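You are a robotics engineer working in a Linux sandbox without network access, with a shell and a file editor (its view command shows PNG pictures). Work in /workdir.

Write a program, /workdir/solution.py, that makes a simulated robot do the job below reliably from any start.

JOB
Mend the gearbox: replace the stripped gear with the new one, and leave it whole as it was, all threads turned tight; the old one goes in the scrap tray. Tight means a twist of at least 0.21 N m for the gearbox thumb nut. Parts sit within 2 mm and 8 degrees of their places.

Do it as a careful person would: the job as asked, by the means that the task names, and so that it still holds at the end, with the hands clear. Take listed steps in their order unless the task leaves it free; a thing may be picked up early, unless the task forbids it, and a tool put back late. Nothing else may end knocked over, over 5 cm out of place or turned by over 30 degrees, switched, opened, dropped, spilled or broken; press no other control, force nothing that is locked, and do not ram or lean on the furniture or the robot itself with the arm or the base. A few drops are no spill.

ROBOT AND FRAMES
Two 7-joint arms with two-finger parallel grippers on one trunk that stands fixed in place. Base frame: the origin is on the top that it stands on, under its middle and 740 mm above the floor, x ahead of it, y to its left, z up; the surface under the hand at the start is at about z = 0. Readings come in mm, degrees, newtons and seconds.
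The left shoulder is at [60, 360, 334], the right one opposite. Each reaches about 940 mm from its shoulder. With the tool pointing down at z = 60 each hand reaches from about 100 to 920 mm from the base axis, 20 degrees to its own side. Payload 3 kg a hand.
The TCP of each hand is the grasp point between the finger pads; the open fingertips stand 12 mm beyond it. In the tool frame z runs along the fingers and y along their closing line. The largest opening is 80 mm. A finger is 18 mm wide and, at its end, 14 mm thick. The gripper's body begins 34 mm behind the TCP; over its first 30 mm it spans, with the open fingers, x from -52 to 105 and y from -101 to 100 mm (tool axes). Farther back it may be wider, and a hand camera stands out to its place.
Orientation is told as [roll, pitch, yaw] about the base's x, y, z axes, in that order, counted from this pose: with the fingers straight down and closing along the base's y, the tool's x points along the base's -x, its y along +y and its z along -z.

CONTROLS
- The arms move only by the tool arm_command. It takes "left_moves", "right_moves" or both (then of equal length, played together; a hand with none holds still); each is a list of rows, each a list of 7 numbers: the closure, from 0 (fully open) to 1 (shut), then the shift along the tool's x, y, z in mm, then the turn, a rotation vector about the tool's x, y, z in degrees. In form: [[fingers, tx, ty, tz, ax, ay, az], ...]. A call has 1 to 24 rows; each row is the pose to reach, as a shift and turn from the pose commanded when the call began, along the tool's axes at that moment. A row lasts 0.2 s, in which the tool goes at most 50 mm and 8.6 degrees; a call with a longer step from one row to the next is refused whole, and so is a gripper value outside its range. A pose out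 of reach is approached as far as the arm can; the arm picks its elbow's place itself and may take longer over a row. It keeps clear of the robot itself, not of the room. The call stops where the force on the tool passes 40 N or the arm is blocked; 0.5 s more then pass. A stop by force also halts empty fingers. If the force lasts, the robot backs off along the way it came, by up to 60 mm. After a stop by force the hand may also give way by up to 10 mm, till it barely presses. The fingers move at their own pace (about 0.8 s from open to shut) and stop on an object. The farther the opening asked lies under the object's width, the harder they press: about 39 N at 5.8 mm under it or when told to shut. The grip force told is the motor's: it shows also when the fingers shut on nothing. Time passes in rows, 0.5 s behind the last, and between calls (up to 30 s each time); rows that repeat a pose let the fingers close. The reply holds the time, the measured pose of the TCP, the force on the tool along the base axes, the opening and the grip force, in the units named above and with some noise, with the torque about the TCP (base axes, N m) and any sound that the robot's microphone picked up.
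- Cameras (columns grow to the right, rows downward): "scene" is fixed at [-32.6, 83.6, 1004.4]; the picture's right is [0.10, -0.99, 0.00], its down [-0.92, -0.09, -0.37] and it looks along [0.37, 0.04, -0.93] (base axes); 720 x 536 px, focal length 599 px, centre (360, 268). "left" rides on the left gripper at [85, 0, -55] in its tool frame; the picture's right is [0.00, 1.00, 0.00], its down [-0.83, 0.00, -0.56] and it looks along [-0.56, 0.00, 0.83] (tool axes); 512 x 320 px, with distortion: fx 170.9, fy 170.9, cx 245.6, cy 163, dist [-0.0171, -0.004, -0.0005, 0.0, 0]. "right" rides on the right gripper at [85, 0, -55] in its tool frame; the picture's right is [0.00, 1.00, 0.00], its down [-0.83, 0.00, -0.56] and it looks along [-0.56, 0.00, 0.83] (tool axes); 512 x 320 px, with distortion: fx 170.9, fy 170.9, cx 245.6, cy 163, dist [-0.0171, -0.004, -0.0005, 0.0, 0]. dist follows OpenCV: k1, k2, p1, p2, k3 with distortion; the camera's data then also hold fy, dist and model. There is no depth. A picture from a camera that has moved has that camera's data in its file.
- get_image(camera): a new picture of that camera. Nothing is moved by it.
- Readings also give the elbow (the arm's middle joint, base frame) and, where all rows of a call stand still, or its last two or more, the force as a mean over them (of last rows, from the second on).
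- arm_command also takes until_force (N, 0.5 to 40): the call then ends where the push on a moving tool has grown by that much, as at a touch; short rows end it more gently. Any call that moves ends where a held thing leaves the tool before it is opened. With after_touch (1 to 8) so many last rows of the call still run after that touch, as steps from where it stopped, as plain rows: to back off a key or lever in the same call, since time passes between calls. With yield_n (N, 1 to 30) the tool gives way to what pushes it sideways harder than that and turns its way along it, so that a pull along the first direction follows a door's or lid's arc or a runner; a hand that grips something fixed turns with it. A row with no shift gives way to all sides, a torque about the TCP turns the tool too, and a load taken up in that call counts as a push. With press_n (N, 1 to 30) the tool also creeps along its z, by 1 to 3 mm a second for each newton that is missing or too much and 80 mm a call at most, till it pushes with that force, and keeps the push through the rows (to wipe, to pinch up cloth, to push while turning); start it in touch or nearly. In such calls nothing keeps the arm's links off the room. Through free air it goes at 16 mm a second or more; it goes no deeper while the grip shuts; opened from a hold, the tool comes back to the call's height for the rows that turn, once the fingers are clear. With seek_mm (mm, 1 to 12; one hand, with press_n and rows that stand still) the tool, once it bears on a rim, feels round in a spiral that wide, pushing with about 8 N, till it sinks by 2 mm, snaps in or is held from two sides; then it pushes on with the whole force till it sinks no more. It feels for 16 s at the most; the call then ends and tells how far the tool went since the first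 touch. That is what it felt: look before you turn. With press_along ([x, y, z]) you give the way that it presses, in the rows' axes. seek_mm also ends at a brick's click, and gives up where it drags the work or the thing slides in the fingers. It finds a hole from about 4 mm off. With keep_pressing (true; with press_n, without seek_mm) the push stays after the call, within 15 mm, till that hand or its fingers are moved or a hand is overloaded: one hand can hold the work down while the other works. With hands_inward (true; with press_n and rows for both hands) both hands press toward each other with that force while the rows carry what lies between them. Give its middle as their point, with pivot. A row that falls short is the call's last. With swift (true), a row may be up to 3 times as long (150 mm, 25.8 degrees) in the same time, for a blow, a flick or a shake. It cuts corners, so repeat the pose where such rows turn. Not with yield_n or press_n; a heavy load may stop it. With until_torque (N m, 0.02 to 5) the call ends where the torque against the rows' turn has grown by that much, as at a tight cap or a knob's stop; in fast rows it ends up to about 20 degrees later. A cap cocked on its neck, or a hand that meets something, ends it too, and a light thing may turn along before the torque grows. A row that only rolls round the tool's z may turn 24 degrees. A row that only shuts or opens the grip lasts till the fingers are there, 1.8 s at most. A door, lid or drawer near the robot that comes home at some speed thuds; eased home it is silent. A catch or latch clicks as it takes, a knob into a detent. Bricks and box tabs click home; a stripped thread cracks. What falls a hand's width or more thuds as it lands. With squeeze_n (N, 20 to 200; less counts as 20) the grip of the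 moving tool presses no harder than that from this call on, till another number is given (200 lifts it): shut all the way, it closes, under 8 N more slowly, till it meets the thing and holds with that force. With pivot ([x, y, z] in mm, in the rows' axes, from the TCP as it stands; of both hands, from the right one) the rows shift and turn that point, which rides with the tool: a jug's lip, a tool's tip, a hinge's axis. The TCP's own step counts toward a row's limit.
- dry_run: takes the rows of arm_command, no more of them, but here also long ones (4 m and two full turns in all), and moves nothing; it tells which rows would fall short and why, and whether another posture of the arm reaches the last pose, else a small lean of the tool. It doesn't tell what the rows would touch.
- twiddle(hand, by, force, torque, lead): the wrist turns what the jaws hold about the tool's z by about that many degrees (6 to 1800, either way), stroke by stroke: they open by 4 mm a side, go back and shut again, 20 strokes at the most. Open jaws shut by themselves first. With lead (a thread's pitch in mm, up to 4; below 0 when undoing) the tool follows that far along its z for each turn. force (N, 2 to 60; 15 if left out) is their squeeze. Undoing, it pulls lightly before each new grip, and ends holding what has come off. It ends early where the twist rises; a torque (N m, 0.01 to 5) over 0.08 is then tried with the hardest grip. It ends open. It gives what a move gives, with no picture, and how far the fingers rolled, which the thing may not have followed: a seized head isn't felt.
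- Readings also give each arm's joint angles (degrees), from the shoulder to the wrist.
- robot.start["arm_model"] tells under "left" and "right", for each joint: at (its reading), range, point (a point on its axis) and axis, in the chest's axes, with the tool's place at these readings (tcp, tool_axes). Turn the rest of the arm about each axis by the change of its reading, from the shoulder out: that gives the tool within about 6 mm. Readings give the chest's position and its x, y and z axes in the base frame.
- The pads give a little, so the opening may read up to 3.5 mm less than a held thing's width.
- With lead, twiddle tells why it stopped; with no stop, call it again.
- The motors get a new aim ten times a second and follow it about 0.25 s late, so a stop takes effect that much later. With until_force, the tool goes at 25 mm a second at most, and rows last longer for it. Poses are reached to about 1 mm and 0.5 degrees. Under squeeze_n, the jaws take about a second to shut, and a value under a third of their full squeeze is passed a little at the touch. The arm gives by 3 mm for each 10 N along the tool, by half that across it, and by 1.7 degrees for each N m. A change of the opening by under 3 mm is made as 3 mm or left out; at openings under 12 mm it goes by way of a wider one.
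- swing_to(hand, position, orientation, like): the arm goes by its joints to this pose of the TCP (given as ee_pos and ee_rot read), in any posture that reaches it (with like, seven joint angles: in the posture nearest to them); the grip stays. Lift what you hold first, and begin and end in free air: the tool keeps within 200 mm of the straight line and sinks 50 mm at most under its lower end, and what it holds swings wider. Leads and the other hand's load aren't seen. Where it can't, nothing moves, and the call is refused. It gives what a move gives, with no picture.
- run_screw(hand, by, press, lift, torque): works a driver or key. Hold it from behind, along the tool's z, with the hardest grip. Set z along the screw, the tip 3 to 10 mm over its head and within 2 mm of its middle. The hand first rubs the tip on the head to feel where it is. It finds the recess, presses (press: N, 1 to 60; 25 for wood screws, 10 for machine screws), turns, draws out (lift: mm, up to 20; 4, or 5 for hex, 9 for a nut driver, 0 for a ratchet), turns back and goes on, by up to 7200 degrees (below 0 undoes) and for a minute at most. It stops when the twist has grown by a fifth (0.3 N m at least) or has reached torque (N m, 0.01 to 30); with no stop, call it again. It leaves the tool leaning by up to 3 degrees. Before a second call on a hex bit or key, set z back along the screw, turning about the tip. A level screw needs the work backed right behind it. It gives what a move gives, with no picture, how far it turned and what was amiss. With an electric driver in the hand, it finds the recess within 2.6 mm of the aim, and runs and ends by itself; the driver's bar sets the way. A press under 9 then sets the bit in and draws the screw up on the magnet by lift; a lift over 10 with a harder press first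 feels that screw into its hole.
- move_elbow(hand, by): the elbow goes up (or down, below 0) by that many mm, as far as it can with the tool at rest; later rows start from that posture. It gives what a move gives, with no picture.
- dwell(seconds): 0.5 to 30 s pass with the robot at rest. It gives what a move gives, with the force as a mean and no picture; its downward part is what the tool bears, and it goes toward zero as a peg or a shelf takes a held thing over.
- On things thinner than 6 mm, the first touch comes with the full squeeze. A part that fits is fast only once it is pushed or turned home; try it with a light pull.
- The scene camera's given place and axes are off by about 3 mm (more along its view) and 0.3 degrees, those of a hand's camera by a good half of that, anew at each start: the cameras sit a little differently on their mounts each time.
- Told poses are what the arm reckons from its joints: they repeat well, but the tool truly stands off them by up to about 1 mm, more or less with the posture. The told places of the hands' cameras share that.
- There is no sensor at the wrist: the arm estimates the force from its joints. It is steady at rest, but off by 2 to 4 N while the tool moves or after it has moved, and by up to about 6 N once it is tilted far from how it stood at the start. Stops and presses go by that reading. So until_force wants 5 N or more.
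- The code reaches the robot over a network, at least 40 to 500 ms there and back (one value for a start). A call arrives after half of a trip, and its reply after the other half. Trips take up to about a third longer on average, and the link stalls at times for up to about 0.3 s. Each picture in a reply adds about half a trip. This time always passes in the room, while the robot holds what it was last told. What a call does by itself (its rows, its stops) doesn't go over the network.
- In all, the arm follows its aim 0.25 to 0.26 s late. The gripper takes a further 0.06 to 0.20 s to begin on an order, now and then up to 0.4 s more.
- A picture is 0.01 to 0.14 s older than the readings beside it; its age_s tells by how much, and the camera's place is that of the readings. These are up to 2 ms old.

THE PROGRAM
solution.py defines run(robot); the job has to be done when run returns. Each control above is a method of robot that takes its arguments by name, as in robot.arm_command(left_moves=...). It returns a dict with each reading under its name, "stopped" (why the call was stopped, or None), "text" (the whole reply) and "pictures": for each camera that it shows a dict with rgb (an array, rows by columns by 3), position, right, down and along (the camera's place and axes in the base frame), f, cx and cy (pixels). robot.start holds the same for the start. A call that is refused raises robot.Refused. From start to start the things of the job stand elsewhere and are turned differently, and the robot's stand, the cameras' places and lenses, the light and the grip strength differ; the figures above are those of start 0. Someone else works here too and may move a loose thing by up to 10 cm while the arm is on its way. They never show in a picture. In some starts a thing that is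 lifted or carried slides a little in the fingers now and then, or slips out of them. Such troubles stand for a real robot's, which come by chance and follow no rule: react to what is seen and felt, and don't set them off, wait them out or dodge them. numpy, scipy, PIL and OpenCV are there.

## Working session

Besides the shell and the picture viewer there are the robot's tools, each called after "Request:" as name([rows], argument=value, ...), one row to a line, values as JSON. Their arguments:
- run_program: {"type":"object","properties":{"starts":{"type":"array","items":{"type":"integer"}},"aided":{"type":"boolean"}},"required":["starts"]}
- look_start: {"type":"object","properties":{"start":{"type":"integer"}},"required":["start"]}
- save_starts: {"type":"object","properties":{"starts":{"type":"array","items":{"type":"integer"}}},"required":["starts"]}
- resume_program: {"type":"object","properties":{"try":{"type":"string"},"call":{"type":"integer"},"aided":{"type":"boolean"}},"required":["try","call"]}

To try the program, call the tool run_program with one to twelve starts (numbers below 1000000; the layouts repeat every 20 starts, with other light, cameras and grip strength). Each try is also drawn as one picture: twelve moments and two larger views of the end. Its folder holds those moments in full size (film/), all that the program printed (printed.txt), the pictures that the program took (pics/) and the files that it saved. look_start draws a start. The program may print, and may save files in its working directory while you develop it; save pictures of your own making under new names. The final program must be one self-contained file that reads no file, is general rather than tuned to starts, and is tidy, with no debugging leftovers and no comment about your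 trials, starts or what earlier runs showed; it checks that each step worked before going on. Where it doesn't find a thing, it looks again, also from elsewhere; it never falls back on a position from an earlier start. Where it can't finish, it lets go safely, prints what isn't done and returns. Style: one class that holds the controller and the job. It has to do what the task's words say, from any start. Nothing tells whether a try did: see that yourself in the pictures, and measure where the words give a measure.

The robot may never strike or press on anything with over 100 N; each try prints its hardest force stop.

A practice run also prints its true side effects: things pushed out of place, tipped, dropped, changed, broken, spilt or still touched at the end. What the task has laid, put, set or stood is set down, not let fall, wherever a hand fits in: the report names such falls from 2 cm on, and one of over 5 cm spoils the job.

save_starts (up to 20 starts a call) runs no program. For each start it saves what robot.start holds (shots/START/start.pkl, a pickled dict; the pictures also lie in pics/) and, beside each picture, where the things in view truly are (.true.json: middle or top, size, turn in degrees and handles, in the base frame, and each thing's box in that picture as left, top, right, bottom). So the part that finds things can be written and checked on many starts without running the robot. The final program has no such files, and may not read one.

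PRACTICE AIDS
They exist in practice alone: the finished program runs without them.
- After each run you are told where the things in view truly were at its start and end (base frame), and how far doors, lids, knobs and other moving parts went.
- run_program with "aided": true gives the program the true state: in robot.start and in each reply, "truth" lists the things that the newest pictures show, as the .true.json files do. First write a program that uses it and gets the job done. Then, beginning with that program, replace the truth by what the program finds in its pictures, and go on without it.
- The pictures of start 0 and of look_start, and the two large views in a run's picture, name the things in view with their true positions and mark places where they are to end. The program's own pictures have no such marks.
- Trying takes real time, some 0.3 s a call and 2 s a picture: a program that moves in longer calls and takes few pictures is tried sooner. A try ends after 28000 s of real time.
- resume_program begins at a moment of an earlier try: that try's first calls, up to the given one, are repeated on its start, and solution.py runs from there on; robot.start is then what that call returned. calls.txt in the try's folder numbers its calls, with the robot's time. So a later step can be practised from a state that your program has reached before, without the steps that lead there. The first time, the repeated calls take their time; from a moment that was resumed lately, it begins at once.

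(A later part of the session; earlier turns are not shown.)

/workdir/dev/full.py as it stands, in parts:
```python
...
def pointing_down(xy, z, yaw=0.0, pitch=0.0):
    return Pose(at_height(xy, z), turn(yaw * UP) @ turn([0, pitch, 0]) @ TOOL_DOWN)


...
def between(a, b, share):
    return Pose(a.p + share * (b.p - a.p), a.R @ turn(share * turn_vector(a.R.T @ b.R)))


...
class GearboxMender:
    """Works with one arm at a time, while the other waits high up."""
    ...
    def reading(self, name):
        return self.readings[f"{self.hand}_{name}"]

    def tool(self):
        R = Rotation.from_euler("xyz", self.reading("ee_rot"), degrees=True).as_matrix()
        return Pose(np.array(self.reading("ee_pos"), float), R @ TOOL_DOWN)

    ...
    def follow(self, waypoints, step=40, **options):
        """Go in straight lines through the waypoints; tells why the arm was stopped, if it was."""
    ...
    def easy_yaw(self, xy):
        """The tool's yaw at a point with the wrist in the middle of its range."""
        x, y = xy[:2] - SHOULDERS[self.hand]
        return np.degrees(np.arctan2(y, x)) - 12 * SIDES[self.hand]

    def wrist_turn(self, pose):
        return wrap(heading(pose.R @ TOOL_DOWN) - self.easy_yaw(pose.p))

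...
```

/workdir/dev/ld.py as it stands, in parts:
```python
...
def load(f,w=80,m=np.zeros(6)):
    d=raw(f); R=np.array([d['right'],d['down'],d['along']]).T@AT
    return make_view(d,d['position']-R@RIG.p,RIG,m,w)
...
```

```bash
cd /workdir && cat dev/core.py && cat dev/dbg.py && cat dev/lg.py && cat dev/kin.py
```

```text
"""Mends the gearbox: its stripped gear goes in the scrap tray, the new one takes its place.

Things are found by colour in the hand cameras' pictures and then measured by laying the edges of
their known shapes on the edges seen. Lengths are in mm and angles in degrees.
"""
from collections import namedtuple
from dataclasses import dataclass
from functools import partial
from itertools import product

import cv2
import numpy as np
from scipy import ndimage
from scipy.spatial.transform import Rotation


# ---------------------------------------------------------------- geometry

Pose = namedtuple("Pose", "p R")
UP = np.array([0.0, 0.0, 1.0])
TOOL_DOWN = np.diag([-1.0, 1.0, -1.0])


def turn(vector):
    return Rotation.from_rotvec(vector, degrees=True).as_matrix()


def turn_vector(R):
    return Rotation.from_matrix(R).as_rotvec(degrees=True)


def heading(R):
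    return np.degrees(np.arctan2(R[1, 0] - R[0, 1], R[0, 0] + R[1, 1]))


def tilt(pose):
    return np.degrees(np.arccos(np.clip(pose.R[2, 2], -1, 1)))


def direction(angle):
    return np.stack([np.cos(np.radians(angle)), np.sin(np.radians(angle))], -1)


def wrap(angle, period=360.0):
    return (angle + period / 2) % period - period / 2


def at_height(xy, z):
    return np.concatenate([xy, np.full((*np.shape(xy)[:-1], 1), float(z))], -1)


def upright(xy, z, yaw=0.0):
    return Pose(at_height(xy, z), turn(yaw * UP))


def pointing_down(xy, z, yaw=0.0, pitch=0.0):
    return Pose(at_height(xy, z), turn(yaw * UP) @ turn([0, pitch, 0]) @ TOOL_DOWN)


def raised(pose, by):
    return Pose(pose.p + by * UP, pose.R)


def spun(pose, by):
    return Pose(pose.p, pose.R @ turn(by * UP))


def compose(a, b):
    return Pose(a.p + a.R @ b.p, a.R @ b.R)


def inverse(pose):
    return Pose(-pose.p @ pose.R, pose.R.T)


def to_base(pose, points):
    return points @ pose.R.T + pose.p


def to_local(pose, points):
    return (points - pose.p) @ pose.R


def apart(a, b):
    return np.linalg.norm(a.p[:2] - b.p[:2])


def gap(a, b):
    """The distance and the angle between two poses."""
    return np.linalg.norm(b.p - a.p), np.linalg.norm(turn_vector(a.R.T @ b.R))


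def between(a, b, share):
    return Pose(a.p + share * (b.p - a.p), a.R @ turn(share * turn_vector(a.R.T @ b.R)))


def away_from(centre, xy, radius):
    return centre + (xy - centre) * max(radius / np.linalg.norm(xy - centre), 1)


# ---------------------------------------------------------------- the things of the job

# An upright block with rounded corners. edges names what is traced of its top face: "none", "all",
# "far" (where no side shows), "bright" (lighter than its surround) or "hole" (darker).
Solid = namedtuple("Solid", "x y half_x half_y corner bottom top edges teeth phase", defaults=("none", 0, 0.0))
# Points at one height that show a colour (weight above 0) or must not show it (below 0).
Mark = namedtuple("Mark", "colour weight xy z")


@dataclass(frozen=True, eq=False)
class Thing:
    name: str
    solids: list
    marks: list
    period: float       # the turn that leaves it looking the same
    width: float = 0    # between the fingers
    play: float = 0     # by which they open beyond that on the gearbox
    depth: float = 0    # of its foot under the grasp point
    seat: float = 0     # height of its foot in the whole gearbox


def disc(x, y, radius, bottom, top, edges="none", teeth=0):
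    return Solid(x, y, radius, radius, radius, bottom, top, edges, teeth)


def ring(radius, x=0.0):
    return [x, 0] + radius * direction(np.arange(0, 360, 30))


def frame(half_x, half_y, x=0.0):
    return [x, 0] + np.array([[i, j] for i in (-1, -0.5, 0, 0.5, 1) for j in (-1, -0.5, 0, 0.5, 1)
                              if 1 in (abs(i), abs(j))]) * [half_x, half_y]


def walls(half_x, half_y, top):
    return ([Solid(side * (half_x - 2), 0, 2, half_y, 0, 0, top) for side in (1, -1)]
            + [Solid(0, side * (half_y - 2), half_x, 2, 0, 0, top) for side in (1, -1)])


def gear(name, colour, edges):
    solids = [disc(0, 0, 11.8, 10, 22, "all"), disc(0, 0, 4.1, 0, 22, "hole"), disc(0, 0, 26, 0, 10, edges, 24)]
    marks = [Mark(colour, 0.3, ring(8), 22), Mark(colour, 0.7, ring(19), 10), Mark(colour, -0.7, ring(34), 10)]
    return Thing(name, solids, marks, 15, width=24, play=7, depth=24, seat=40)


STUD_TOP, THREAD_START, LEAD, TRAY_FLOOR = 83.0, 78.0, 1.25, 4.0
BODY = Solid(-12, 0, 85, 50, 2, 0, 36, "far")
PINION = disc(38, 0, 16, 40, 50, "bright", 14)
PLATFORM = disc(-52, 0, 30, 40, 50, "none", 28)
GEARBOX = Thing(
    "gearbox",
    [BODY, PINION, PLATFORM, disc(-52, 0, 19, 65, 67, "bright"), disc(-52, 0, 21, 60, 66), disc(-52, 0, 3, 66, 74),
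     disc(0, 0, 4, 36, STUD_TOP)] + [disc(0, y, radius, 36, top) for y in (38, -38) for radius, top in ((6, 62), (3, 73))],
    [Mark("warm", 0.35, ring(14, -52), 67), Mark("warm", 0.2, ring(9, 38), 50), Mark("dark", 0.45, frame(79, 44, -12), 36),
     Mark("mat", -0.3, frame(79, 44, -12), 36), Mark("warm", -0.2, ring(27, -52), 55),
     Mark("pale", -0.4, frame(100, 65, -12), 20)], 360)
SCRAP_TRAY = Thing("scrap tray", walls(65, 65, 30),
                   [Mark("red", 1, frame(56, 56), 30), Mark("red", -0.7, frame(74, 74), 30)], 90)
SPARES_TRAY = Thing("spares tray", walls(90, 100, 12),
                    [Mark("pale", 1, frame(80, 90), 8), Mark("pale", -1, frame(100, 110), 8)], 180)
NUT = Thing("thumb nut", [disc(0, 0, 13.9, 0, 14, "all"), disc(0, 0, 4.3, 0, 14, "hole")],
            [Mark("brass", 1, ring(9), 14), Mark("brass", -0.8, ring(21), 14)], 15, width=28, play=8, depth=14.5, seat=70)
BAR = Thing("bridge bar",
            [Solid(0, 0, 13.1, 47.2, 4.6, 0, 8, "all")] + [disc(0, y, r, 0, 8, "hole") for y, r in ((-38, 3.1), (0, 4.2), (38, 3.1))],
            [Mark("blue", 1, frame(9, 43), 8), Mark("blue", -0.7, frame(19, 53), 8)], 180, width=26, play=4.5, depth=12, seat=62)
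OLD_GEAR = gear("stripped gear", "brown", "all")
NEW_GEAR = gear("new gear", "white", "bright")


def outside(solid, xy):
    """Signed distance of points from a solid's outline."""
    q = np.abs(xy - [solid.x, solid.y]) - [solid.half_x, solid.half_y] + solid.corner
    return np.linalg.norm(np.maximum(q, 0), axis=-1) + np.minimum(q.max(-1), 0) - solid.corner


def outline(solid):
    """Points along a solid's outline, with their outward normals."""
    if solid.teeth:
        angles = solid.phase + 360 / solid.teeth * np.arange(solid.teeth)
        tooth = [(0, 0, 0), (1.4, 1.2, 68), (1.4, -1.2, -68), (2.8, 1.6, 68), (2.8, -1.6, -68)]
        points = [(solid.corner - drop) * direction(angles) + aside * direction(angles + 90) for drop, aside, _ in tooth]
        return np.concatenate(points) + [solid.x, solid.y], np.concatenate([direction(angles + a) for _, _, a in tooth])
    points, angles, bend = [], [], int(solid.corner)
    corners = (np.array([solid.half_x, solid.half_y]) - solid.corner) * [[1, 1], [-1, 1], [-1, -1], [1, -1]]
    for k in range(4):
        side = corners[(k + 1) % 4] - corners[k]
        straight = int(np.linalg.norm(side) / 3)
        points += [corners[k]] * bend + [corners[k] + side * (i + 0.5) / straight for i in range(straight)]
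        angles += [90 * (k + (i + 0.5) / bend) for i in range(bend)] + [90 * (k + 1)] * straight
    normals = direction(np.array(angles))
    return np.array(points) + solid.corner * normals + [solid.x, solid.y], normals


def hidden(bodies, points, eye, margin=1.5):
    """Which points are covered, as seen from eye, by any of the bodies (pairs of a pose and solids)."""
    covered = np.zeros(points.shape[:-1], bool)
    for pose, solids in bodies:
        local, source = to_local(pose, points), to_local(pose, eye)
        for solid in solids:
            if solid.edges != "hole" and source[2] > solid.top:
                z = np.linspace(solid.bottom, solid.top, 7).reshape(-1, *[1] * points.ndim)
                crossing = local + (source - local) * (z - local[..., 2:]) / np.maximum(source[2] - local[..., 2:], 1)
                covered |= ((z[..., 0] > local[..., 2] + 0.5) & (outside(solid, crossing[..., :2]) < margin)).any(0)
    return covered


def clearance(bodies, points):
    """Least distance of the points from the bodies."""
    least = np.inf
    for pose, solids in bodies:
        local = to_local(pose, points)
        for solid in solids:
            least = min(least, np.maximum(outside(solid, local[:, :2]), local[:, 2] - solid.top).min())
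    return least


# ---------------------------------------------------------------- pictures

FINGER = [(13, -1, 16), (-7, -1, 19), (-26, 10, 38)]  # along the tool's z: inner and outer face
MAT_RGB = np.array([0.36, 0.50, 0.47])
CELL = 2.5


def camera(view, mount=None):
    """Place and axes (rows: right, down, along) of a picture's camera, corrected by its mounting error."""
    mount = view["mount"] if mount is None else mount
    return view["position"] + mount[:3] @ view["axes"], turn(mount[3:]).T @ view["axes"]


def project(view, points, mount=None):
    place, axes = camera(view, mount)
    local = (points - place) @ axes.T
    x, y = np.moveaxis(np.clip(local[..., :2] / np.maximum(local[..., 2:], 1.0), -2.2, 2.2), -1, 0)
    k1, k2, p1, p2, k3 = view.get("dist", np.zeros(5))
    r2 = np.minimum(x * x + y * y, 4.5)
    radial = 1 + r2 * (k1 + r2 * (k2 + r2 * k3))
    u = x * radial + 2 * p1 * x * y + p2 * (r2 + 2 * x * x)
    v = y * radial + p1 * (r2 + 2 * y * y) + 2 * p2 * x * y
    return np.stack([view["f"] * u + view["cx"], view.get("fy", view["f"]) * v + view["cy"]], -1)


def sample(image, pixels):
    """Interpolated values of an image at an array of pixel positions; zero outside it."""
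    if image.ndim == 3:
        return np.stack([sample(image[..., c], pixels) for c in range(image.shape[2])], -1)
    return ndimage.map_coordinates(image, [pixels[..., 1], pixels[..., 0]], order=1)


def camera_axes(picture):
    u, _, vt = np.linalg.svd(np.array([picture["right"], picture["down"], picture["along"]], float))
    return u @ vt


def make_view(picture, tcp, rig, mount, opening):
    """A hand camera's picture, tied to the tool, with its colours sorted and the hand itself masked."""
    view = dict(picture, axes=camera_axes(picture), mount=mount)
    tool = view["tool"] = Pose(tcp, view["axes"].T @ rig.R)
    view["position"] = to_base(tool, rig.p)
    rgb = cv2.GaussianBlur(view["rgb"].astype(np.float32) / 255, (0, 0), 0.6)
    view["lab"] = cv2.cvtColor(rgb, cv2.COLOR_RGB2Lab)

    clear = view["clear"] = np.zeros(rgb.shape[:2], np.float32)
    clear[5:int(project(view, to_base(tool, -22 * UP))[1]), 5:-5] = 1
    for side in (1, -1):
        for section in zip(FINGER, FINGER[1:]):
            corners = [[x, side * (opening / 2 + y), z] for x in (-11, 11) for z, *faces in section for y in faces]
            pixels = project(view, to_base(tool, np.array(corners))).round().astype(np.int32)
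            cv2.fillConvexPoly(clear, cv2.convexHull(pixels), 0)

    hue, vivid, _ = cv2.split(cv2.cvtColor(rgb, cv2.COLOR_RGB2HSV))
    teal = (hue > 135) & (hue < 200) & (vivid > 0.12) & (clear > 0)
    if teal.sum() > 2000:
        rgb = (rgb * MAT_RGB / np.median(rgb[teal], axis=0)).astype(np.float32)
    hue, vivid, light = cv2.split(cv2.cvtColor(rgb, cv2.COLOR_RGB2HSV))
    colours = dict(
        mat=(hue > 135) & (hue < 198) & (vivid > 0.13), blue=(hue > 203) & (hue < 245) & (vivid > 0.3),
        red=((hue < 13) | (hue > 345)) & (vivid > 0.5), brown=(hue > 13) & (hue < 31) & (vivid > 0.5),
        brass=(hue > 33) & (hue < 70) & (vivid > 0.42), warm=(hue > 20) & (hue < 65) & (vivid > 0.4),
        pale=(hue > 15) & (hue < 70) & (vivid < 0.42) & (light > 0.35), dark=(vivid < 0.3) & (light < 0.48),
        white=rgb.min(2).clip(0, 1))
    view.update({name: shown * clear for name, shown in colours.items()})
    return view


def plan_view(view, colour, points):
    """How much each point of a level grid shows a colour; white counts as such against its surround."""
    plan = sample(view[colour], project(view, points))
    if colour == "white":
        surround = cv2.medianBlur((plan * 255).astype(np.uint8), int(90 / CELL) | 1) / 255
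        plan = np.clip((plan / np.maximum(surround, 0.3) - 1.05) / 0.12, 0, 1)
    return plan


def level_grid(middle, half_size):
    steps = [np.arange(-int(half / CELL), int(half / CELL) + 1) * CELL for half in half_size]
    return middle + np.stack(np.meshgrid(*steps, indexing="ij"), -1)


def likely_places(view, thing, middle, half_size, height=0, allowed=lambda points: True):
    """The few upright poses at this height where the picture best shows a thing's colours."""
    pad = int(max(np.linalg.norm(mark.xy, axis=1).max() for mark in thing.marks) / CELL) + 1
    grid = level_grid(middle, np.add(half_size, pad * CELL))
    plans = [plan_view(view, mark.colour, at_height(grid, height + mark.z)) for mark in thing.marks]
    grid = grid[pad:-pad, pad:-pad]
    rows, columns = grid.shape[:2]
    yaws = np.arange(0, thing.period, 5 if thing.period > 15 else 15)
    scores = np.zeros((len(yaws), rows, columns), np.float32)
    for score, yaw in zip(scores, yaws):
        for plan, mark in zip(plans, thing.marks):
            cells = np.round(mark.xy @ turn(yaw * UP)[:2, :2].T / CELL).astype(int) + pad
            score += mark.weight / len(cells) * sum(plan[i:i + rows, j:j + columns] for i, j in cells)
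    scores = ndimage.gaussian_filter(scores, (0.6, 0.8, 0.8), mode=("wrap", "nearest", "nearest"))
    best, places = scores.max(0) * allowed(at_height(grid, height)), []
    while len(places) < 4 and best.max() > 0.42:
        i, j = np.unravel_index(best.argmax(), best.shape)
        places.append((best[i, j], upright(grid[i, j], height, yaws[scores[:, i, j].argmax()])))
        best[np.linalg.norm(grid - grid[i, j], axis=2) < 25] = 0
    return places


def traced(view, solid, pose, bodies, mount):
    """The edge points of a solid that a picture should show, and their tangents, in the thing's frame."""
    eye = camera(view, mount)[0]
    source = to_local(pose, eye)
    xy, normals = outline(solid)
    side_shown = ((source[:2] - xy) * normals).sum(1) * (solid.top - solid.bottom) / max(source[2] - solid.top, 1)
    keep = {"far": side_shown < 0, "all": (side_shown < 0.3) | (side_shown > 2.5)}.get(solid.edges, True)
    points = at_height(xy, solid.top)
    placed = to_base(pose, points)
    keep = keep & (sample(view["clear"], project(view, placed, mount)) > 0.9) & ~hidden(bodies, placed, eye)
    return points[keep], np.cross(UP, at_height(normals, 0))[keep]


def nearest_edges(view, pixels, normals, reach, edges):
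    """Offset along each normal to the clearest edge nearby, and how far that edge is to be trusted."""
    steps = np.arange(-reach - 1.5, reach + 1.51, 0.5)
    line = pixels[:, None] + steps[None, :, None] * normals[:, None]
    tangents = normals[:, None, ::-1] * [1, -1]
    profile = sum(sample(view["lab"], line + side * tangents) for side in (-0.7, 0, 0.7)) / 3
    change = profile[:, 4:] - profile[:, :-4]
    slope = np.linalg.norm(change, axis=2)
    before, here, after, steps = slope[:, :-2], slope[:, 1:-1], slope[:, 2:], steps[3:-3]
    polarity = {"bright": -1, "hole": 1}.get(edges, 0)
    peaks = (here >= before) & (here >= after) & (polarity * change[:, 1:-1, 0] >= 0)
    best = np.arange(len(pixels)), (peaks * np.sqrt(here) * np.exp(-0.5 * (steps / reach) ** 2)).argmax(1)
    between = 0.25 * (before - after) / np.minimum(before - 2 * here + after, -1e-6)
    return steps[best[1]] + between[best].clip(-0.5, 0.5), peaks[best] * np.clip((here[best] - 2) / 6, 0, 1)


def tooth_phase(views, solid, pose, bodies, mount=None):
    """The angle at which a gear's teeth stand in its thing's frame."""
    angles = np.arange(12 * solid.teeth) * 30 / solid.teeth
    circle = to_base(pose, at_height([solid.x, solid.y] + (solid.corner - 2.2) * direction(angles), solid.top))
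    total = 0j
    for view in views:
        pixels = project(view, circle, mount)
        seen = (sample(view["clear"], pixels) > 0.9) & ~hidden(bodies, circle, camera(view, mount)[0])
        light = sample(view["lab"][..., 0], pixels)
        ripple = (light - ndimage.uniform_filter1d(light, 12, mode="wrap")) * seen
        total += ripple @ np.exp(1j * np.radians(angles) * solid.teeth)
    return np.degrees(np.angle(total)) / solid.teeth


Fit = namedtuple("Fit", "pose quality mount")


def fit(views, thing, guess, slack, others=(), mount_slack=(0,) * 6):
    """Move a thing's pose (and the camera's mounting error) until its edges lie on those in the pictures.

    slack is how far the guess may be off along and about the thing's own axes; others are the bodies
    that may cover it. The quality is the share of its edge points that were found in place."""
    spread = np.concatenate([slack, mount_slack]).clip(1e-4)
    solids, x = list(thing.solids), np.zeros(12)

    def state(x):
        return compose(guess, Pose(x[:3], turn(x[3:6]))), views[0]["mount"] + x[6:]

    for stage, reach in enumerate((6, 4, 3, 2, 1.5, 1.5)):
        pose, mount = state(x)
        nudged = [state(x + 0.01 * nudge) for nudge in np.eye(12)]
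        bodies, found = [(pose, solids), *others], []
        for i, solid in enumerate(solids):
            if solid.edges == "none" or (solid.teeth and stage < 3):
                continue
            if solid.teeth and stage == 3:
                solid = solids[i] = solid._replace(phase=tooth_phase(views, solid, pose, bodies, mount))
            for view in views:
                points, tangents = traced(view, solid, pose, bodies, mount)
                pixels = project(view, to_base(pose, points), mount)
                along = project(view, to_base(pose, points + 0.1 * tangents), mount) - pixels
                normals = along[:, ::-1] * [-1, 1] / np.linalg.norm(along, axis=1, keepdims=True).clip(1e-9)
                slopes = [((project(view, to_base(p, points), m) - pixels) * normals).sum(1) / 0.01 for p, m in nudged]
                found.append(np.column_stack([*nearest_edges(view, pixels, normals, reach, solid.edges), *slopes]))
        found = np.concatenate(found)
        offsets, trust, slopes, step = found[:, 0], found[:, 1], found[:, 2:], np.zeros(12)
        for scale in reach * np.array([1, 0.7, 0.5, 0.4, 0.3, 0.3]):
            weight = trust / (1 + ((offsets - slopes @ step) / scale) ** 2) ** 2
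            step = np.linalg.solve(slopes.T @ (weight[:, None] * slopes) + np.diag(spread ** -2.0),
                                   slopes.T @ (weight * offsets) - x / spread ** 2)
        x = x + step
    pose, mount = state(x)
    if solids[-1].teeth:
        pose = spun(pose, solids[-1].phase)
    in_place = (np.abs(offsets - slopes @ step) < 0.8) & (trust > 0.1)
    return Fit(pose, in_place.sum() / max(len(offsets), 30 * len(views)), mount)


def best_fit(fits):
    """The best of a series of fits, which is cut short at a plainly good one."""
    best = next(fits)
    while best.quality < 0.8 and (other := next(fits, None)):
        best = other if other.quality > best.quality + 0.03 else best
    return best


# ---- development only
import time as _time
np.set_printoptions(precision=1, suppress=True, linewidth=220)
_log = open('log.txt', 'w')
def _L(*a):
    print(*a, file=_log, flush=True)
def _P(p):
    return 'None' if p is None else f"{np.round(p.p,1)} yaw {heading(p.R):.1f} tilt {tilt(p):.1f}"
_fit = fit
def fit(views, thing, guess, slack, others=(), mount_slack=(0,) * 6):
    r = _fit(views, thing, guess, slack, others, mount_slack)
    _L('      fit', thing.name, len(views), 'q %.2f' % r.quality, _P(r.pose), '| from', _P(guess), *([np.round(r.mount, 2).tolist()] if max(mount_slack) else []))
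    return r
MAXM = 6
class Abort(Exception): pass
class Dev(GearboxMender):
    n = 0
    def command(self, rows, **o):
        try:
            return super().command(rows, **o)
        finally:
            self.n += 1; t = self.tool()
            _L(f"   #{self.n} t{self.readings['t']:.0f} {self.hand[0]} n{len(rows)}", o or '', t.p, self.reading('ee_rot'), 'F', self.reading('contact_force'), 'Tz', self.reading('ft_torque')[2], 'w', self.reading('gripper_width'), 'g', self.reading('grasp_force'), self.readings['stopped'] or '',
               *[l for l in self.readings['text'].split('\n') if not l.startswith(('left_', 'right_', 'chest', 't:', 'stopped')) and 'mean' not in l and 'stops so' not in l])
    def twist(self, a):
        r = super().twist(a); self.tw = getattr(self, 'tw', []) + [r]; return r
    def look(self):
        v = super().look(); self.n += 1
        _L(f'   #{self.n} look', self.hand, 'w', self.reading('gripper_width'), 'tcp', v['tool'].p.tolist())
        return v
def _wrap(name):
    f = getattr(GearboxMender, name)
    def g(self, *a, **k):
        _L('>', name, *[getattr(x, 'name', '') for x in a if isinstance(x, Thing)])
        try: r = f(self, *a, **k)
        except Mishap as m:
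            if name in ('bring', 'tighten', 'find_things') and m is not getattr(self, 'lastm', None): self.lastm = m; _L('!! MISHAP', m); print('   at call', self.n); self.mis = getattr(self, 'mis', 0) + 1
            if getattr(self, 'mis', 0) >= MAXM: raise Abort(m)
            raise
        if name in ('locate',): _L('   =', _P(self.places[a[0]]))
        if name in ('measure_grasp', 'pick'): _L('   grasp', self.grasp.p, turn_vector(GRIP_AXES.T @ self.grasp.R))
        if name in ('meshing_turn', 'tighten'): _L('   =', r)
        return r
    setattr(Dev, name, g)
for _n in 'survey calibrate locate measure_grasp meshing_turn reach_for pick lift release set_down park scrap fit_on run_nut tighten bring use find_things'.split(): _wrap(_n)
def run(robot):
    d = Dev(robot)
    try: d.mend()
    except Abort as a: print('ABORT', a)
    print('t', d.readings['t'], 'calls', d.n, 'twists', getattr(d, 'tw', [])[-8:])
import sys,re
# lg.py run from to [f]: log lines between calls
d,a,b=sys.argv[1],int(sys.argv[2]),int(sys.argv[3]); fits=len(sys.argv)>4
n=0
for l in open(f'/workdir/runs/{d}/log.txt'):
    m=re.match(r'\s+#(\d+)',l)
    if m: n=int(m.group(1))
    if a<=n<=b and (fits or not l.startswith('      fit')) and not l.startswith('> use'):
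        l=re.sub(r'\s+',' ',l).replace(', ',',').replace('[ ','[').replace("until_force",'uf').replace("the force on the tool",'force').replace(' (right hand)','').replace(' (left hand)','')
        if fits and sys.argv[4]=='s': l=l.split('| from')[0]
        print(l[:230])
import numpy as np, pickle
from scipy.spatial.transform import Rotation as Rot
from scipy.optimize import least_squares
DOWN = np.diag([-1.0, 1.0, -1.0])
def rot(yaw=0, pitch=0, roll=0):
    return Rot.from_euler('xyz', [roll, pitch, yaw], degrees=True).as_matrix() @ DOWN
st = pickle.load(open('/workdir/shots/0/start.pkl','rb'))
def fk(h, q):
    m = st['arm_model'][h]
    R = np.eye(3); t = np.array(st['chest position'], float); pts=[]
    for p, a, d in zip(m['point'], m['axis'], np.radians(np.array(q) - m['at'])):
        p = np.array(p); Rj = Rot.from_rotvec(np.array(a)/np.linalg.norm(a) * d).as_matrix()
        pts.append(R @ p + t)
        t = t + R @ (p - Rj @ p); R = R @ Rj
    return R @ np.array(m['tcp']) + t, R @ np.array(m['tool_axes']).T, pts
def ik(h, p, R, q0, j3=None):
    def f(q):
        a, b, _ = fk(h, q)
        r = [*(a - p), *(Rot.from_matrix(R.T @ b).as_rotvec() * 300)]
        if j3 is not None: r.append((q[4] - j3) * 1)
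        return r
    s = least_squares(f, q0)
    return s.x, np.abs(s.fun).max()
if __name__ == '__main__':
    print(fk('right', [-28.3, -69.2, 84.8, 173.7, 82.5, 70.0, -22.1]))
    for z in (15, 80, 130, 200):
      for r in (212, 250, 272, 300, 340, 400):
        out=[]
        for j5 in (0, -30, -60, -90):
            q, e = ik('right', np.array([60+r, -360, z]), rot(0), [-j5*0.0, 10, j5*0.3, 150, j5, 30, 0], j5)
            out.append(f"{np.round(q).astype(int).tolist()} e{e:.0f} el{np.round(fk('right',q)[2][3]).astype(int).tolist()}")
        print(z, r, ' | '.join(out))
```

```bash
cd /workdir && python dev/lg.py 014_start4 0 6 | sed 's/[a-z]* joints allow.*//' ; echo ----; python dev/lg.py 014_start4 70 135 | sed 's/[a-z]* joints allow.*//' | cut -c1-190; cat runs/014_start4/printed.txt
```

```text
> find_things 
 #1 t3 l n12 [436.2 302.8 585.8] [-0.1,-0.1,-0.8] F [-1.2,0.8,2.5] Tz 0.25 w 79.9 g 0.1 stopped in row 12: the arm was blocked; the commanded pose is now the measured one 
!! MISHAP the hand did not get where it was sent 
> find_things 
 #2 t5 l n2 [434.3 317.5 600.2] [0.1,0.0,-0.7] F [-1.5,1.0,0.9] Tz 0.17 w 79.9 g 0.0 stopped in row 2: the arm was blocked; the commanded pose is now the measured one 
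!! MISHAP the hand did not get where it was sent 
> find_things 
 #3 t6 l n1 [429.9 340. 619.8] [0.0,0.0,-0.2] F [0.8,-1.4,1.7] Tz 0.18 w 79.9 g 0.1 
> survey new gear 
 #4 t9 r n12 [348.9 -49.8 329.5] [-0.2,19.8,0.1] F [-1.8,-1.9,1.6] Tz -0.02 w 79.9 g 0.0 
 #5 look right w 79.9 tcp [348.9,-49.8,329.5] 
> bring thumb nut gearbox 
> locate thumb nut 
> calibrate 
 #6 t17 r n22 [282.8 -104.6 225.4] [0.3,-0.3,129.7] F [0.3,-2.1,2.3] Tz -0.01 w 79.9 g 0.1 
----
 #70 t140 r n1 [308. -130.7 92.5] [0.4,-0.2,54.5] F [-3.1,0.2,1.8] Tz -0.01 w 26.5 g 46.0 
> lift 
 #71 t141 r n4 {'uf': 12} [308. -130.5 92.7] [0.3,-0.2,54.4] F [-0.8,-0.5,0.6] Tz 0.03 w 26.5 g 46.1 stopped in row 3: force changed by as much as was asked; the commanded pose now lies on t
> release 
 #72 t142 r n1 [308.9 -131.3 92.7] [0.3,-0.2,54.4] F [-1.0,-0.1,-0.2] Tz -0.03 w 36.4 g 0.1 
!! MISHAP the thumb nut is stuck 
> bring thumb nut gearbox 
> locate thumb nut 
 #73 t143 r n3 [321.6 -110.6 120.1] [-0.2,0.2,54.4] F [-1.5,-0.7,-0.7] Tz -0.03 w 36.4 g 0.1 
 #74 look right w 36.4 tcp [321.6,-110.6,120.1] 
 = [306.8 -131.5 78.3] yaw 103.0 tilt 0.0 
> pick thumb nut 
> reach_for thumb nut 
 #75 t144 r n1 [321.4 -110.7 120.1] [-0.2,0.0,54.4] F [-1.6,-0.7,-0.7] Tz -0.02 w 36.4 g 0.3 
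 #76 t145 r n2 [307.1 -130.8 117.7] [-0.1,-0.1,43.1] F [-0.6,0.5,-0.1] Tz 0.02 w 36.4 g 0.0 
 #77 look right w 36.4 tcp [307.1,-130.8,117.7] 
 #78 t146 r n1 [306.7 -131.7 117.7] [-0.1,0.0,43.2] F [-0.3,0.7,-0.2] Tz -0.04 w 36.4 g 0.1 
 #79 t149 r n10 {'uf': 8} [306.6 -132. 93. ] [-0.1,0.0,43.1] F [-2.1,1.2,1.1] Tz 0.09 w 36.4 g 0.1 
> run_nut 
 #80 t150 r n6 [306.1 -131.8 92.5] [-0.2,0.0,-35.4] F [-0.4,0.0,1.0] Tz 0.02 w 36.4 g 0.0 
 #81 t153 r n9 [306.6 -132.1 92.5] [0.2,0.1,145.1] F [-0.1,0.1,-1.0] Tz -0.07 w 26.5 g 45.5 
 #82 t156 r n10 [306.3 -131.8 92.6] [-0.2,0.2,-35.5] F [0.1,-0.7,-1.2] Tz -0.02 w 36.4 g 0.0 
 #83 t159 r n9 [307.2 -131.4 92.3] [0.3,-0.1,144.7] F [-1.2,-1.0,1.7] Tz 0.08 w 26.5 g 46.0 
 #84 t161 r n6 [307.1 -131.8 92.7] [0.1,0.0,54.5] F [-0.8,-0.8,0.4] Tz 0.07 w 36.4 g 0.1 
 #85 look right w 36.4 tcp [307.1,-131.8,92.7] 
 #86 t162 r n1 [307.1 -131.8 92.6] [0.1,0.0,54.6] F [-1.0,-0.8,0.4] Tz 0.06 w 26.5 g 46.3 
> lift 
 #87 t163 r n4 {'uf': 12} [306.7 -131.8 103.4] [0.1,0.0,54.6] F [-0.6,0.5,-0.2] Tz -0.11 w 26.5 g 45.4 
 grasp [-0.6 0. 14.2] [0. 0. 0.] 
> park 
> set_down 
 #88 t166 r n9 [207.6 19.7 119.7] [0.1,-0.1,104.9] F [0.9,0.2,0.6] Tz 0.02 w 26.5 g 46.0 
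 #89 t170 r n19 {'uf': 10} [207.9 19.4 28.1] [0.1,0.0,104.7] F [-0.2,-1.0,0.7] Tz 0.05 w 26.5 g 46.0 
 #90 t173 r n14 {'uf': 7} [208.2 19.3 14.6] [0.1,0.0,104.7] F [-0.4,-0.5,0.8] Tz 0.05 w 26.5 g 45.9 stopped in row 11: force changed by as much as was asked; the commanded pose now lies on t
> release 
 #91 t174 r n1 [208.2 19.3 14.5] [0.1,0.0,104.7] F [-0.4,-0.5,0.5] Tz 0.05 w 36.4 g 0.0 
> bring thumb nut gearbox 
> locate thumb nut 
 #92 t176 r n7 [211.6 44.4 120.1] [0.0,0.3,81.0] F [-0.4,-1.4,0.4] Tz 0.06 w 36.4 g 0.1 
 #93 look right w 36.4 tcp [211.6,44.4,120.1] 
 = [208.2 18.8 1. ] yaw 0.0 tilt 0.7 
> bring bridge bar gearbox 
> locate bridge bar 
 #94 t178 r n6 [322.2 -110.8 119.7] [0.4,-0.3,54.5] F [-2.5,0.6,-0.3] Tz -0.01 w 36.4 g 0.1 
 #95 look right w 36.4 tcp [322.2,-110.8,119.7] 
 = [307. -131.7 62.8] yaw 102.7 tilt 0.0 
> pick bridge bar 
> reach_for bridge bar 
 #96 t179 r n1 [322. -110.6 119.7] [0.2,-0.2,54.6] F [-2.5,0.4,-0.3] Tz -0.06 w 30.3 g 0.1 
 #97 t181 r n8 [307.5 -132. 99.5] [0.1,0.0,12.6] F [-0.5,-0.5,1.4] Tz 0.14 w 30.3 g 0.1 
 #98 look right w 30.3 tcp [307.5,-132.0,99.5] 
 #99 t182 r n1 [306.4 -131.6 99.9] [0.1,0.0,12.7] F [-0.3,-0.7,1.6] Tz 0.1 w 30.3 g 0.0 
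 #100 t183 r n1 [306.3 -131.6 99.9] [-0.6,0.0,12.7] F [-0.2,-0.5,1.9] Tz 0.12 w 30.3 g 0.1 
 #101 t184 r n1 [307.5 -132.2 99.7] [0.2,0.0,12.7] F [-0.5,0.2,1.2] Tz 0.15 w 30.3 g 0.0 
 #102 t185 r n1 [306.7 -131.6 99.6] [0.1,0.0,12.3] F [-0.5,0.6,1.6] Tz 0.1 w 30.3 g 0.0 
 #103 t187 r n10 {'uf': 8} [306.9 -131.7 74.9] [0.1,0.0,12.3] F [-0.1,-1.1,1.7] Tz 0.04 w 30.3 g 0.0 
 #104 t188 r n1 [306.9 -131.6 75. ] [0.2,0.0,12.3] F [-0.3,-0.5,1.9] Tz 0.06 w 25.2 g 46.1 
> lift 
 #105 t191 r n9 {'uf': 12} [307.2 -131.7 101.5] [0.1,0.0,12.2] F [-0.4,-0.6,-2.4] Tz -0.02 w 25.2 g 45.6 
 grasp [-0.1 0. 12.2] [0. 0. 0.] 
> park 
> set_down 
 #106 t194 r n13 [186.4 125.2 119.1] [-0.1,0.2,90.1] F [-0.4,-1.2,-2.0] Tz 0.03 w 25.2 g 45.5 
 #107 t198 r n19 {'uf': 10} [186. 124.6 25.3] [-0.1,0.2,89.9] F [-0.1,-0.2,1.4] Tz 0.11 w 25.2 g 45.8 
 #108 t201 r n14 {'uf': 7} [186.7 125.3 12.8] [0.0,0.1,90.0] F [-0.5,0.6,1.8] Tz 0.12 w 25.2 g 46.2 stopped in row 12: force changed by as much as was asked; the commanded pose now lies on t
> release 
 #109 t202 r n1 [186.7 125.3 12.8] [0.0,0.1,90.0] F [-0.3,0.5,1.4] Tz 0.11 w 30.3 g 0.1 
> bring bridge bar gearbox 
> locate bridge bar 
 #110 t204 r n5 [187.5 150.3 120.1] [0.1,0.1,87.8] F [-1.4,-0.6,-0.4] Tz -0.01 w 30.3 g 0.0 
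 #111 look right w 30.3 tcp [187.5,150.3,120.1] 
 = [187.2 124.7 0.9] yaw 0.3 tilt 0.8 
> bring stripped gear scrap tray 
> locate stripped gear 
 #112 t206 r n8 [319.7 -112.2 119.2] [0.1,-0.3,54.5] F [-1.2,0.3,-1.5] Tz -0.01 w 30.3 g 0.0 
 #113 look right w 30.3 tcp [319.7,-112.2,119.2] 
 = [306.9 -131.6 40.4] yaw 103.5 tilt 0.0 
> pick stripped gear 
> reach_for stripped gear 
 #114 t208 r n1 [319.7 -111.8 119.5] [-0.1,-0.2,54.5] F [-1.1,0.2,-1.8] Tz -0.01 w 30.3 g 0.1 
 #115 t209 r n5 [307.3 -131.4 90.3] [0.0,0.1,73.4] F [-1.0,-2.5,1.7] Tz 0.05 w 30.3 g 0.0 
 #116 look right w 30.3 tcp [307.3,-131.4,90.3] 
 #117 t210 r n1 [307. -131.7 89.1] [0.1,0.0,73.3] F [-0.6,-2.6,1.0] Tz 0.02 w 30.3 g 0.1 
 #118 t211 r n1 [306.1 -131.1 89.2] [0.1,0.0,73.3] F [-0.1,-2.5,1.0] Tz 0.09 w 30.3 g 0.0 
 #119 t212 r n1 [307. -131.7 89.3] [0.1,0.0,73.8] F [-0.7,-2.2,0.6] Tz 0.13 w 30.3 g 0.0 
 #120 t212 r n1 [307.5 -130.8 88.9] [0.1,0.0,73.3] F [-0.4,-2.4,0.2] Tz 0.0 w 30.3 g 0.0 
 #121 t215 r n10 {'uf': 8} [307.2 -130.8 64.1] [0.1,0.0,73.3] F [-1.3,-1.5,0.3] Tz 0.06 w 30.3 g 0.0 
 #122 t216 r n1 [307.2 -130.9 64.1] [0.1,0.0,73.3] F [-1.4,-1.5,0.5] Tz 0.07 w 22.8 g 45.7 
> lift 
 #123 t220 r n17 {'uf': 12} [306.7 -130.6 112.5] [0.1,0.0,73.3] F [-0.6,-0.5,-0.6] Tz 0.0 w 22.8 g 46.3 
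 grasp [0.4 0. 23.7] [0. 0. 0.] 
> scrap 
 #124 t223 r n10 [338.6 147.8 119.5] [-0.1,0.2,91.8] F [-0.7,-1.0,0.3] Tz 0.08 w 22.8 g 46.2 
 #125 look right w 22.8 tcp [338.6,147.8,119.5] 
> set_down 
 #126 t225 r n10 [345.7 121.4 119.9] [-0.1,-0.3,15.4] F [-0.6,0.2,0.4] Tz 0.05 w 22.8 g 46.3 
 #127 t229 r n16 {'uf': 10} [345.7 122.1 42.2] [0.0,-0.2,15.4] F [-1.3,-1.0,1.7] Tz 0.16 w 22.8 g 46.3 
 #128 t232 r n14 {'uf': 7} [345.8 123. 32.8] [0.0,-0.2,15.4] F [-1.4,0.1,1.4] Tz 0.07 w 22.8 g 45.7 stopped in row 11: force changed by as much as was asked; the commanded pose now lies on t
> release 
 #129 t233 r n1 [345.8 123. 32.8] [0.0,-0.2,15.4] F [-1.3,0.0,1.0] Tz 0.07 w 30.6 g 0.1 
> bring stripped gear scrap tray 
> locate stripped gear 
 #130 t236 r n14 [344.8 147.2 119.8] [0.1,0.0,91.4] F [-0.4,-0.9,1.3] Tz 0.05 w 30.6 g 0.0 
 #131 look right w 30.6 tcp [344.8,147.2,119.8] 
 = [345.1 123.3 2.8] yaw -2.0 tilt 0.7 
> bring new gear gearbox 
> locate new gear 
 #132 t242 r n22 [417.8 -280.6 583.3] [0.1,0.2,13.0] F [-1.8,0.7,1.1] Tz -0.05 w 30.6 g 0.1 
 #133 t242 r n2 [428.6 -342. 620.1] [0.2,0.0,-0.3] F [-0.6,-1.2,-0.3] Tz 0.09 w 30.6 g 0.1 
> calibrate 
 #134 t247 l n22 [340.7 -131.6 155.3] [0.2,0.1,-0.3] F [-1.0,-0.7,3.6] Tz 0.13 w 79.9 g 0.1 
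 #135 t248 l n2 [340.8 -131.4 119.9] [0.2,0.1,-0.3] F [0.2,0.7,3.0] Tz 0.16 w 79.9 g 0.0 
   at call 1
Trying again: the hand did not get where it was sent.
   at call 2
Trying again: the hand did not get where it was sent.
   at call 51
Trying again: the thumb nut has slipped out of the fingers.
   at call 72
Trying again: the thumb nut is stuck.
   at call 165
Trying again: the bridge bar is no longer where it was.
The gearbox is mended.
t 499.8 calls 312 twists [0.01, 0.0, 0.29, 0.04, 0.05, 0.49, 0.43, 0.65]
```

```bash
cd /workdir && python -c "
import pickle,numpy as np
np.set_printoptions(precision=1,suppress=True,linewidth=200)
st=pickle.load(open('shots/0/start.pkl','rb'))
print(st.keys())
for h in ('left','right'):
    m=st['arm_model'][h]
    for k in m: print(h,k,np.array(m[k]).tolist())
for i in range(20):
    s=pickle.load(open(f'shots/{i}/start.pkl','rb'))
    print(i,'L',s['left_ee_pos'],np.round(s['left_joint angles']).astype(int).tolist(),s['left_elbow'],'R',s['right_ee_pos'],np.round(s['right_joint angles']).astype(int).tolist(),s['right_elbow'], s['chest position'])
"

```

```text
dict_keys(['stopped', 'text', 't', 'left_ee_pos', 'left_ee_rot', 'left_contact_force', 'left_ft_torque', 'left_gripper_width', 'left_grasp_force', 'left_joint angles', 'left_elbow', 'right_ee_pos', 'right_ee_rot', 'right_contact_force', 'right_ft_torque', 'right_gripper_width', 'right_grasp_force', 'right_joint angles', 'right_elbow', 'chest position', 'chest axes', 'pictures', 'arm_model'])
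left at [-4.17, -12.32, 0.07, 131.93, -0.04, 60.34, -3.96]
left range [[-164.0, 164.0], [-99.0, 99.0], [-164.0, 164.0], [6.0, 174.0], [-164.0, 164.0], [-33.0, 179.0], [-209.0, 119.0]]
left point [[60.0, 360.0, 0.0], [60.0, 360.0, 0.0], [-7.3, 355.1, 308.8], [73.1, 360.9, 326.4], [446.8, 387.7, 208.4], [446.8, 387.7, 208.4], [534.6, 394.1, 101.5]]
left axis [[0.0, 0.0, -1.0], [-0.0728, 0.9974, 0.0], [0.2129, 0.0155, -0.977], [-0.0715, 0.9974, 0.0003], [-0.8672, -0.0623, 0.494], [-0.0712, 0.9975, 0.0009], [-0.0008, -0.001, 1.0]]
left slides [False, False, False, False, False, False, False]
left tcp [534.7, 394.1, 1.5]
left tool_axes [[-1.0, -0.0022, -0.0008], [-0.0022, 1.0, 0.001], [0.0008, 0.001, -1.0]]
right at [31.98, 1.75, 4.81, 127.86, -0.19, 50.38, 36.92]
right range [[-164.0, 164.0], [-99.0, 99.0], [-164.0, 164.0], [6.0, 174.0], [-164.0, 164.0], [-33.0, 179.0], [-209.0, 119.0]]
right point [[60.0, -360.0, 0.0], [60.0, -360.0, 0.0], [68.2, -354.9, 315.9], [134.2, -305.5, 313.4], [413.0, -96.4, 132.2], [413.0, -96.4, 132.2], [483.4, -43.6, 25.2]]
right axis [[0.0, 0.0, 1.0], [-0.5297, 0.8482, 0.0], [0.0259, 0.0162, 0.9995], [-0.5989, 0.8008, 0.0026], [0.616, 0.4627, -0.6375], [-0.6005, 0.7996, 0.0001], [0.0002, 0.0003, -1.0]]
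right slides [False, False, False, False, False, False, False]
right tcp [483.4, -43.5, -74.8]
right tool_axes [[-1.0, 0.0001, -0.0002], [0.0001, 1.0, 0.0003], [0.0002, 0.0003, -1.0]]
0 L [534.9, 394.0, 335.5] [-4, -12, 0, 132, 0, 60, -4] [73.0, 361.0, 659.9] R [483.5, -43.6, 259.2] [32, 2, 5, 128, 0, 50, 37] [134.0, -305.7, 647.0] [-0.0, 0.2, 334.0]
1 L [564.2, 287.8, 272.2] [5, -2, 3, 131, 0, 52, 8] [129.0, 349.0, 653.0] R [646.3, -210.2, 352.4] [10, 9, 5, 104, -1, 67, 15] [188.0, -330.8, 632.9] [-0.0, 0.1, 333.7]
2 L [484.9, 16.3, 331.8] [35, 0, 4, 119, 0, 61, 39] [123.9, 309.0, 650.1] R [448.7, -375.2, 350.1] [-2, -29, 0, 145, -1, 64, -2] [-20.0, -359.0, 650.9] [-0.0, 0.0, 334.1]
3 L [493.2, 214.0, 274.4] [-4, -12, 22, 140, 6, 51, 14] [70.3, 330.0, 659.1] R [588.1, -235.9, 360.5] [9, -2, 5, 117, 0, 65, 13] [129.0, -343.0, 653.0] [0.1, -0.1, 334.0]
4 L [484.5, 13.7, 328.0] [36, 0, 4, 119, 0, 61, 39] [124.8, 306.8, 650.2] R [462.1, -487.6, 313.9] [-18, -21, 1, 143, 0, 57, -18] [28.0, -348.0, 659.1] [-0.0, -0.1, 334.2]
5 L [511.3, 227.7, 284.0] [9, -10, 7, 137, 2, 52, 15] [85.0, 345.8, 659.1] R [610.7, -255.9, 310.0] [6, 3, 5, 118, 0, 59, 11] [160.1, -342.9, 645.2] [0.1, -0.1, 333.9]
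6 L [541.9, 111.5, 279.9] [23, 2, 4, 124, 0, 54, 27] [145.2, 316.9, 646.1] R [471.6, -301.2, 285.3] [4, -20, 4, 147, 2, 53, 7] [32.0, -357.0, 659.1] [0.1, -0.1, 333.9]
7 L [522.3, 200.7, 299.8] [13, -8, 6, 133, 1, 55, 18] [95.2, 343.9, 658.0] R [577.8, -222.3, 287.9] [10, 1, 5, 125, 0, 54, 15] [143.0, -338.1, 649.0] [-0.0, 0.0, 333.9]
8 L [514.7, 431.3, 312.1] [-9, -14, 0, 137, 0, 57, -9] [65.8, 360.0, 661.1] R [565.5, -128.5, 251.3] [19, 7, 6, 123, -1, 51, 25] [170.0, -312.9, 638.1] [0.1, 0.1, 333.8]
9 L [447.5, 457.1, 344.9] [-13, -27, -1, 144, 0, 63, -14] [-6.0, 345.0, 653.0] R [555.1, -72.2, 352.1] [26, 3, 5, 111, 0, 65, 30] [148.1, -309.9, 644.9] [-0.2, 0.1, 334.0]
10 L [588.6, 228.4, 290.0] [10, 2, 4, 123, 0, 55, 14] [150.9, 337.9, 647.1] R [626.5, -236.5, 339.8] [7, 5, 5, 111, 0, 64, 13] [168.0, -339.2, 641.1] [-0.0, -0.1, 334.0]
11 L [444.9, 503.6, 335.3] [-21, -24, 0, 143, 0, 61, -20] [10.1, 340.8, 655.9] R [578.2, 39.8, 271.6] [33, 22, 5, 98, -2, 60, 39] [217.0, -248.1, 598.1] [-0.1, 0.2, 334.0]
12 L [550.7, 101.4, 294.4] [22, 3, 6, 120, 0, 56, 28] [150.1, 314.9, 645.0] R [535.3, -382.3, 300.9] [-3, -10, 1, 135, 0, 55, -3] [84.9, -361.0, 660.0] [-0.1, 0.1, 334.0]
13 L [632.0, 108.7, 287.5] [19, 16, 5, 105, -2, 60, 25] [212.1, 299.9, 616.9] R [476.7, -388.4, 309.2] [-4, -21, 0, 144, 0, 57, -4] [23.0, -357.0, 659.1] [0.1, 0.1, 334.1]
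14 L [616.4, 302.8, 252.2] [4, 7, 2, 122, 0, 51, 6] [180.8, 348.9, 636.9] R [534.9, -165.1, 338.1] [16, -6, 6, 125, 1, 61, 22] [104.0, -337.9, 657.1] [0.0, -0.1, 333.8]
15 L [592.6, 305.9, 271.2] [3, 2, 2, 126, 0, 52, 6] [152.1, 351.0, 647.1] R [508.4, -221.2, 327.2] [11, -13, 6, 134, 2, 59, 16] [67.0, -350.0, 660.1] [-0.1, -0.0, 334.0]
16 L [415.2, 441.9, 361.0] [-10, -34, -2, 147, -1, 67, -12] [-48.0, 344.2, 642.0] R [541.6, -14.5, 354.2] [31, 7, 5, 107, -1, 67, 36] [159.2, -292.0, 637.8] [0.1, -0.1, 334.1]
17 L [593.2, 259.6, 279.3] [7, 2, 4, 124, 0, 54, 11] [154.0, 343.1, 645.9] R [533.3, -211.0, 355.0] [12, -10, 5, 126, 1, 64, 17] [86.2, -347.0, 659.1] [0.1, -0.1, 334.0]
18 L [469.8, 267.3, 345.3] [7, -23, 5, 140, 2, 62, 11] [11.9, 359.1, 657.0] R [626.7, -256.5, 293.0] [5, 7, 6, 116, -1, 57, 11] [178.9, -342.0, 637.9] [0.0, 0.1, 334.0]
19 L [464.2, 352.0, 307.1] [0, -23, 2, 147, 1, 57, 1] [10.0, 357.1, 656.7] R [600.9, -193.5, 283.4] [12, 6, 5, 118, -1, 56, 18] [170.0, -329.1, 639.9] [0.0, 0.1, 334.0]
```

```bash
cd /workdir && cat > dev/exp_rest.py <<'EOF'

# ---- experiment
np.set_printoptions(precision=0, suppress=True, linewidth=220)
def run(robot):
    d = GearboxMender(robot)
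    def show(tag):
        r = d.readings
        extra = [l for l in r['text'].split('\n') if 'lean' in l or 'hardest' in l]
        print(tag, d.hand[0], 't%.0f' % r['t'], d.tool().p, np.array(d.reading('ee_rot')), 'J', np.array(d.reading('joint angles')), 'E', np.array(d.reading('elbow')), r['stopped'] or '', extra)
    def swing(xy, z, yaw, like):
        try:
            d.readings = robot.swing_to(hand=d.hand, position=[*map(float, xy), float(z)], orientation=[0, 0, float(yaw)], like=like)
        except robot.Refused as e:
            print('refused', e)
        show('swing')
    d.hand = 'left'
    show('start')
    start = d.tool()
    swing([430, 340], 620, 0, [3, -30, 0, 90, 0, 110, 3])
    swing([350, 50], 330, -40, [45, -10, 0, 120, 0, 60, 0])
    swing([430, 340], 520, 0, [3, -30, 0, 110, 0, 100, 3])
    swing(start.p[:2], start.p[2], 0, list(robot.start['left_joint angles']))
    goal = pointing_down([430, 340], 620)
    mid = (start.p + goal.p) / 2
    m = pointing_down(mid[:2], mid[2], d.easy_yaw(mid) + (d.wrist_turn(start) + d.wrist_turn(goal)) / 2)
    for p in [between(start, m, .5), m, between(m, goal, .3), between(m, goal, .6), between(m, goal, .8)]:
        d.follow([p]); show('line')
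EOF
cat dev/full.py dev/exp_rest.py > solution.py
```

```text
(no output)
```

Request:
run_program(starts=[4])

```text
start 4: the program ran to its end; ended at 13 s after 9 calls; force stops 0; side effects: none; picture: runs/015_start4/film.png
truly, at the start (base frame, mm): gearbox body middle [310.0, -142.0, 42.0], turned -81.0 degrees; camera platform middle [316.0, -182.0, 57.0], turned -81.0 degrees; new gear middle [339.0, -355.0, 15.0], turned -81.0 degrees; bridge bar middle [308.0, -131.0, 66.0], turned -81.0 degrees; gearbox thumb nut middle [308.0, -131.0, 77.0], turned -81.0 degrees; stripped gear middle [310.0, -130.0, 51.0], turned -81.0 degrees; pan scrap top [344.0, 127.0, 4.0], turned -108.0 degrees; gearbox leaflet middle [545.0, -18.0, 133.0], turned -91.0 degrees; spares tray middle [377.0, -375.0, 6.0], turned -81.0 degrees; scrap tray middle [344.0, 127.0, 15.0], turned -108.0 degrees
truly, at the end (base frame, mm): gearbox body middle [310.0, -142.0, 42.0], turned -81.0 degrees; camera platform middle [316.0, -182.0, 57.0], turned -81.0 degrees; new gear middle [339.0, -355.0, 15.0], turned -81.0 degrees; bridge bar middle [308.0, -131.0, 66.0], turned -81.0 degrees; gearbox thumb nut middle [308.0, -131.0, 77.0], turned -81.0 degrees; stripped gear middle [310.0, -130.0, 51.0], turned -81.0 degrees; pan scrap top [344.0, 127.0, 4.0], turned -108.0 degrees; spares tray middle [377.0, -375.0, 6.0], turned -81.0 degrees
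start l t0 [484.  14. 328.] [0. 0. 0.] J [ 36.   0.   4. 119.   0.  61.  39.] E [125. 307. 650.]  []
swing l t2 [430. 340. 620.] [-0.  0.  0.] J [ -9. -27.   8. 103.   4. 104.  -1.] E [-10. 338. 652.]  []
swing l t4 [350.  50. 330.] [  0.   0. -40.] J [ 32. -22.  14. 141.   6.  60.   2.] E [ 12. 365. 657.]  []
swing l t6 [430. 340. 520.] [-0.  0.  0.] J [ -6. -33.   6. 123.   4.  90.  -1.] E [-42. 339. 644.]  []
swing l t8 [484.  14. 328.] [0. 0. 0.] J [ 30.   0.   9. 119.   0.  61.  39.] E [125. 307. 650.]  []
line l t9 [472.  96. 401.] [-0. -0. -2.] J [ 31. -13.   1. 123.   0.  70.  31.] E [ 68. 353. 660.]  []
line l t10 [458. 176. 474.] [ 0.  0. -4.] J [ 28. -22.  -3. 120.  -1.  82.  22.] E [ 25. 383. 658.]  []
line l t11 [449. 225. 519.] [ 0. -0. -3.] J [ 26. -26.  -5. 118.  -2.  88.  18.] E [  5. 395. 654.]  []
line l t12 [440. 274. 562.] [ 0.  0. -1.] J [ 24. -28.  -8. 112.  -4.  96.  15.] E [ -4. 400. 652.]  []
line l t13 [435. 308. 590.] [ 0.  0. -1.] J [ 24. -29. -11. 108.  -5. 100.  13.] E [ -6. 407. 650.]  []
```

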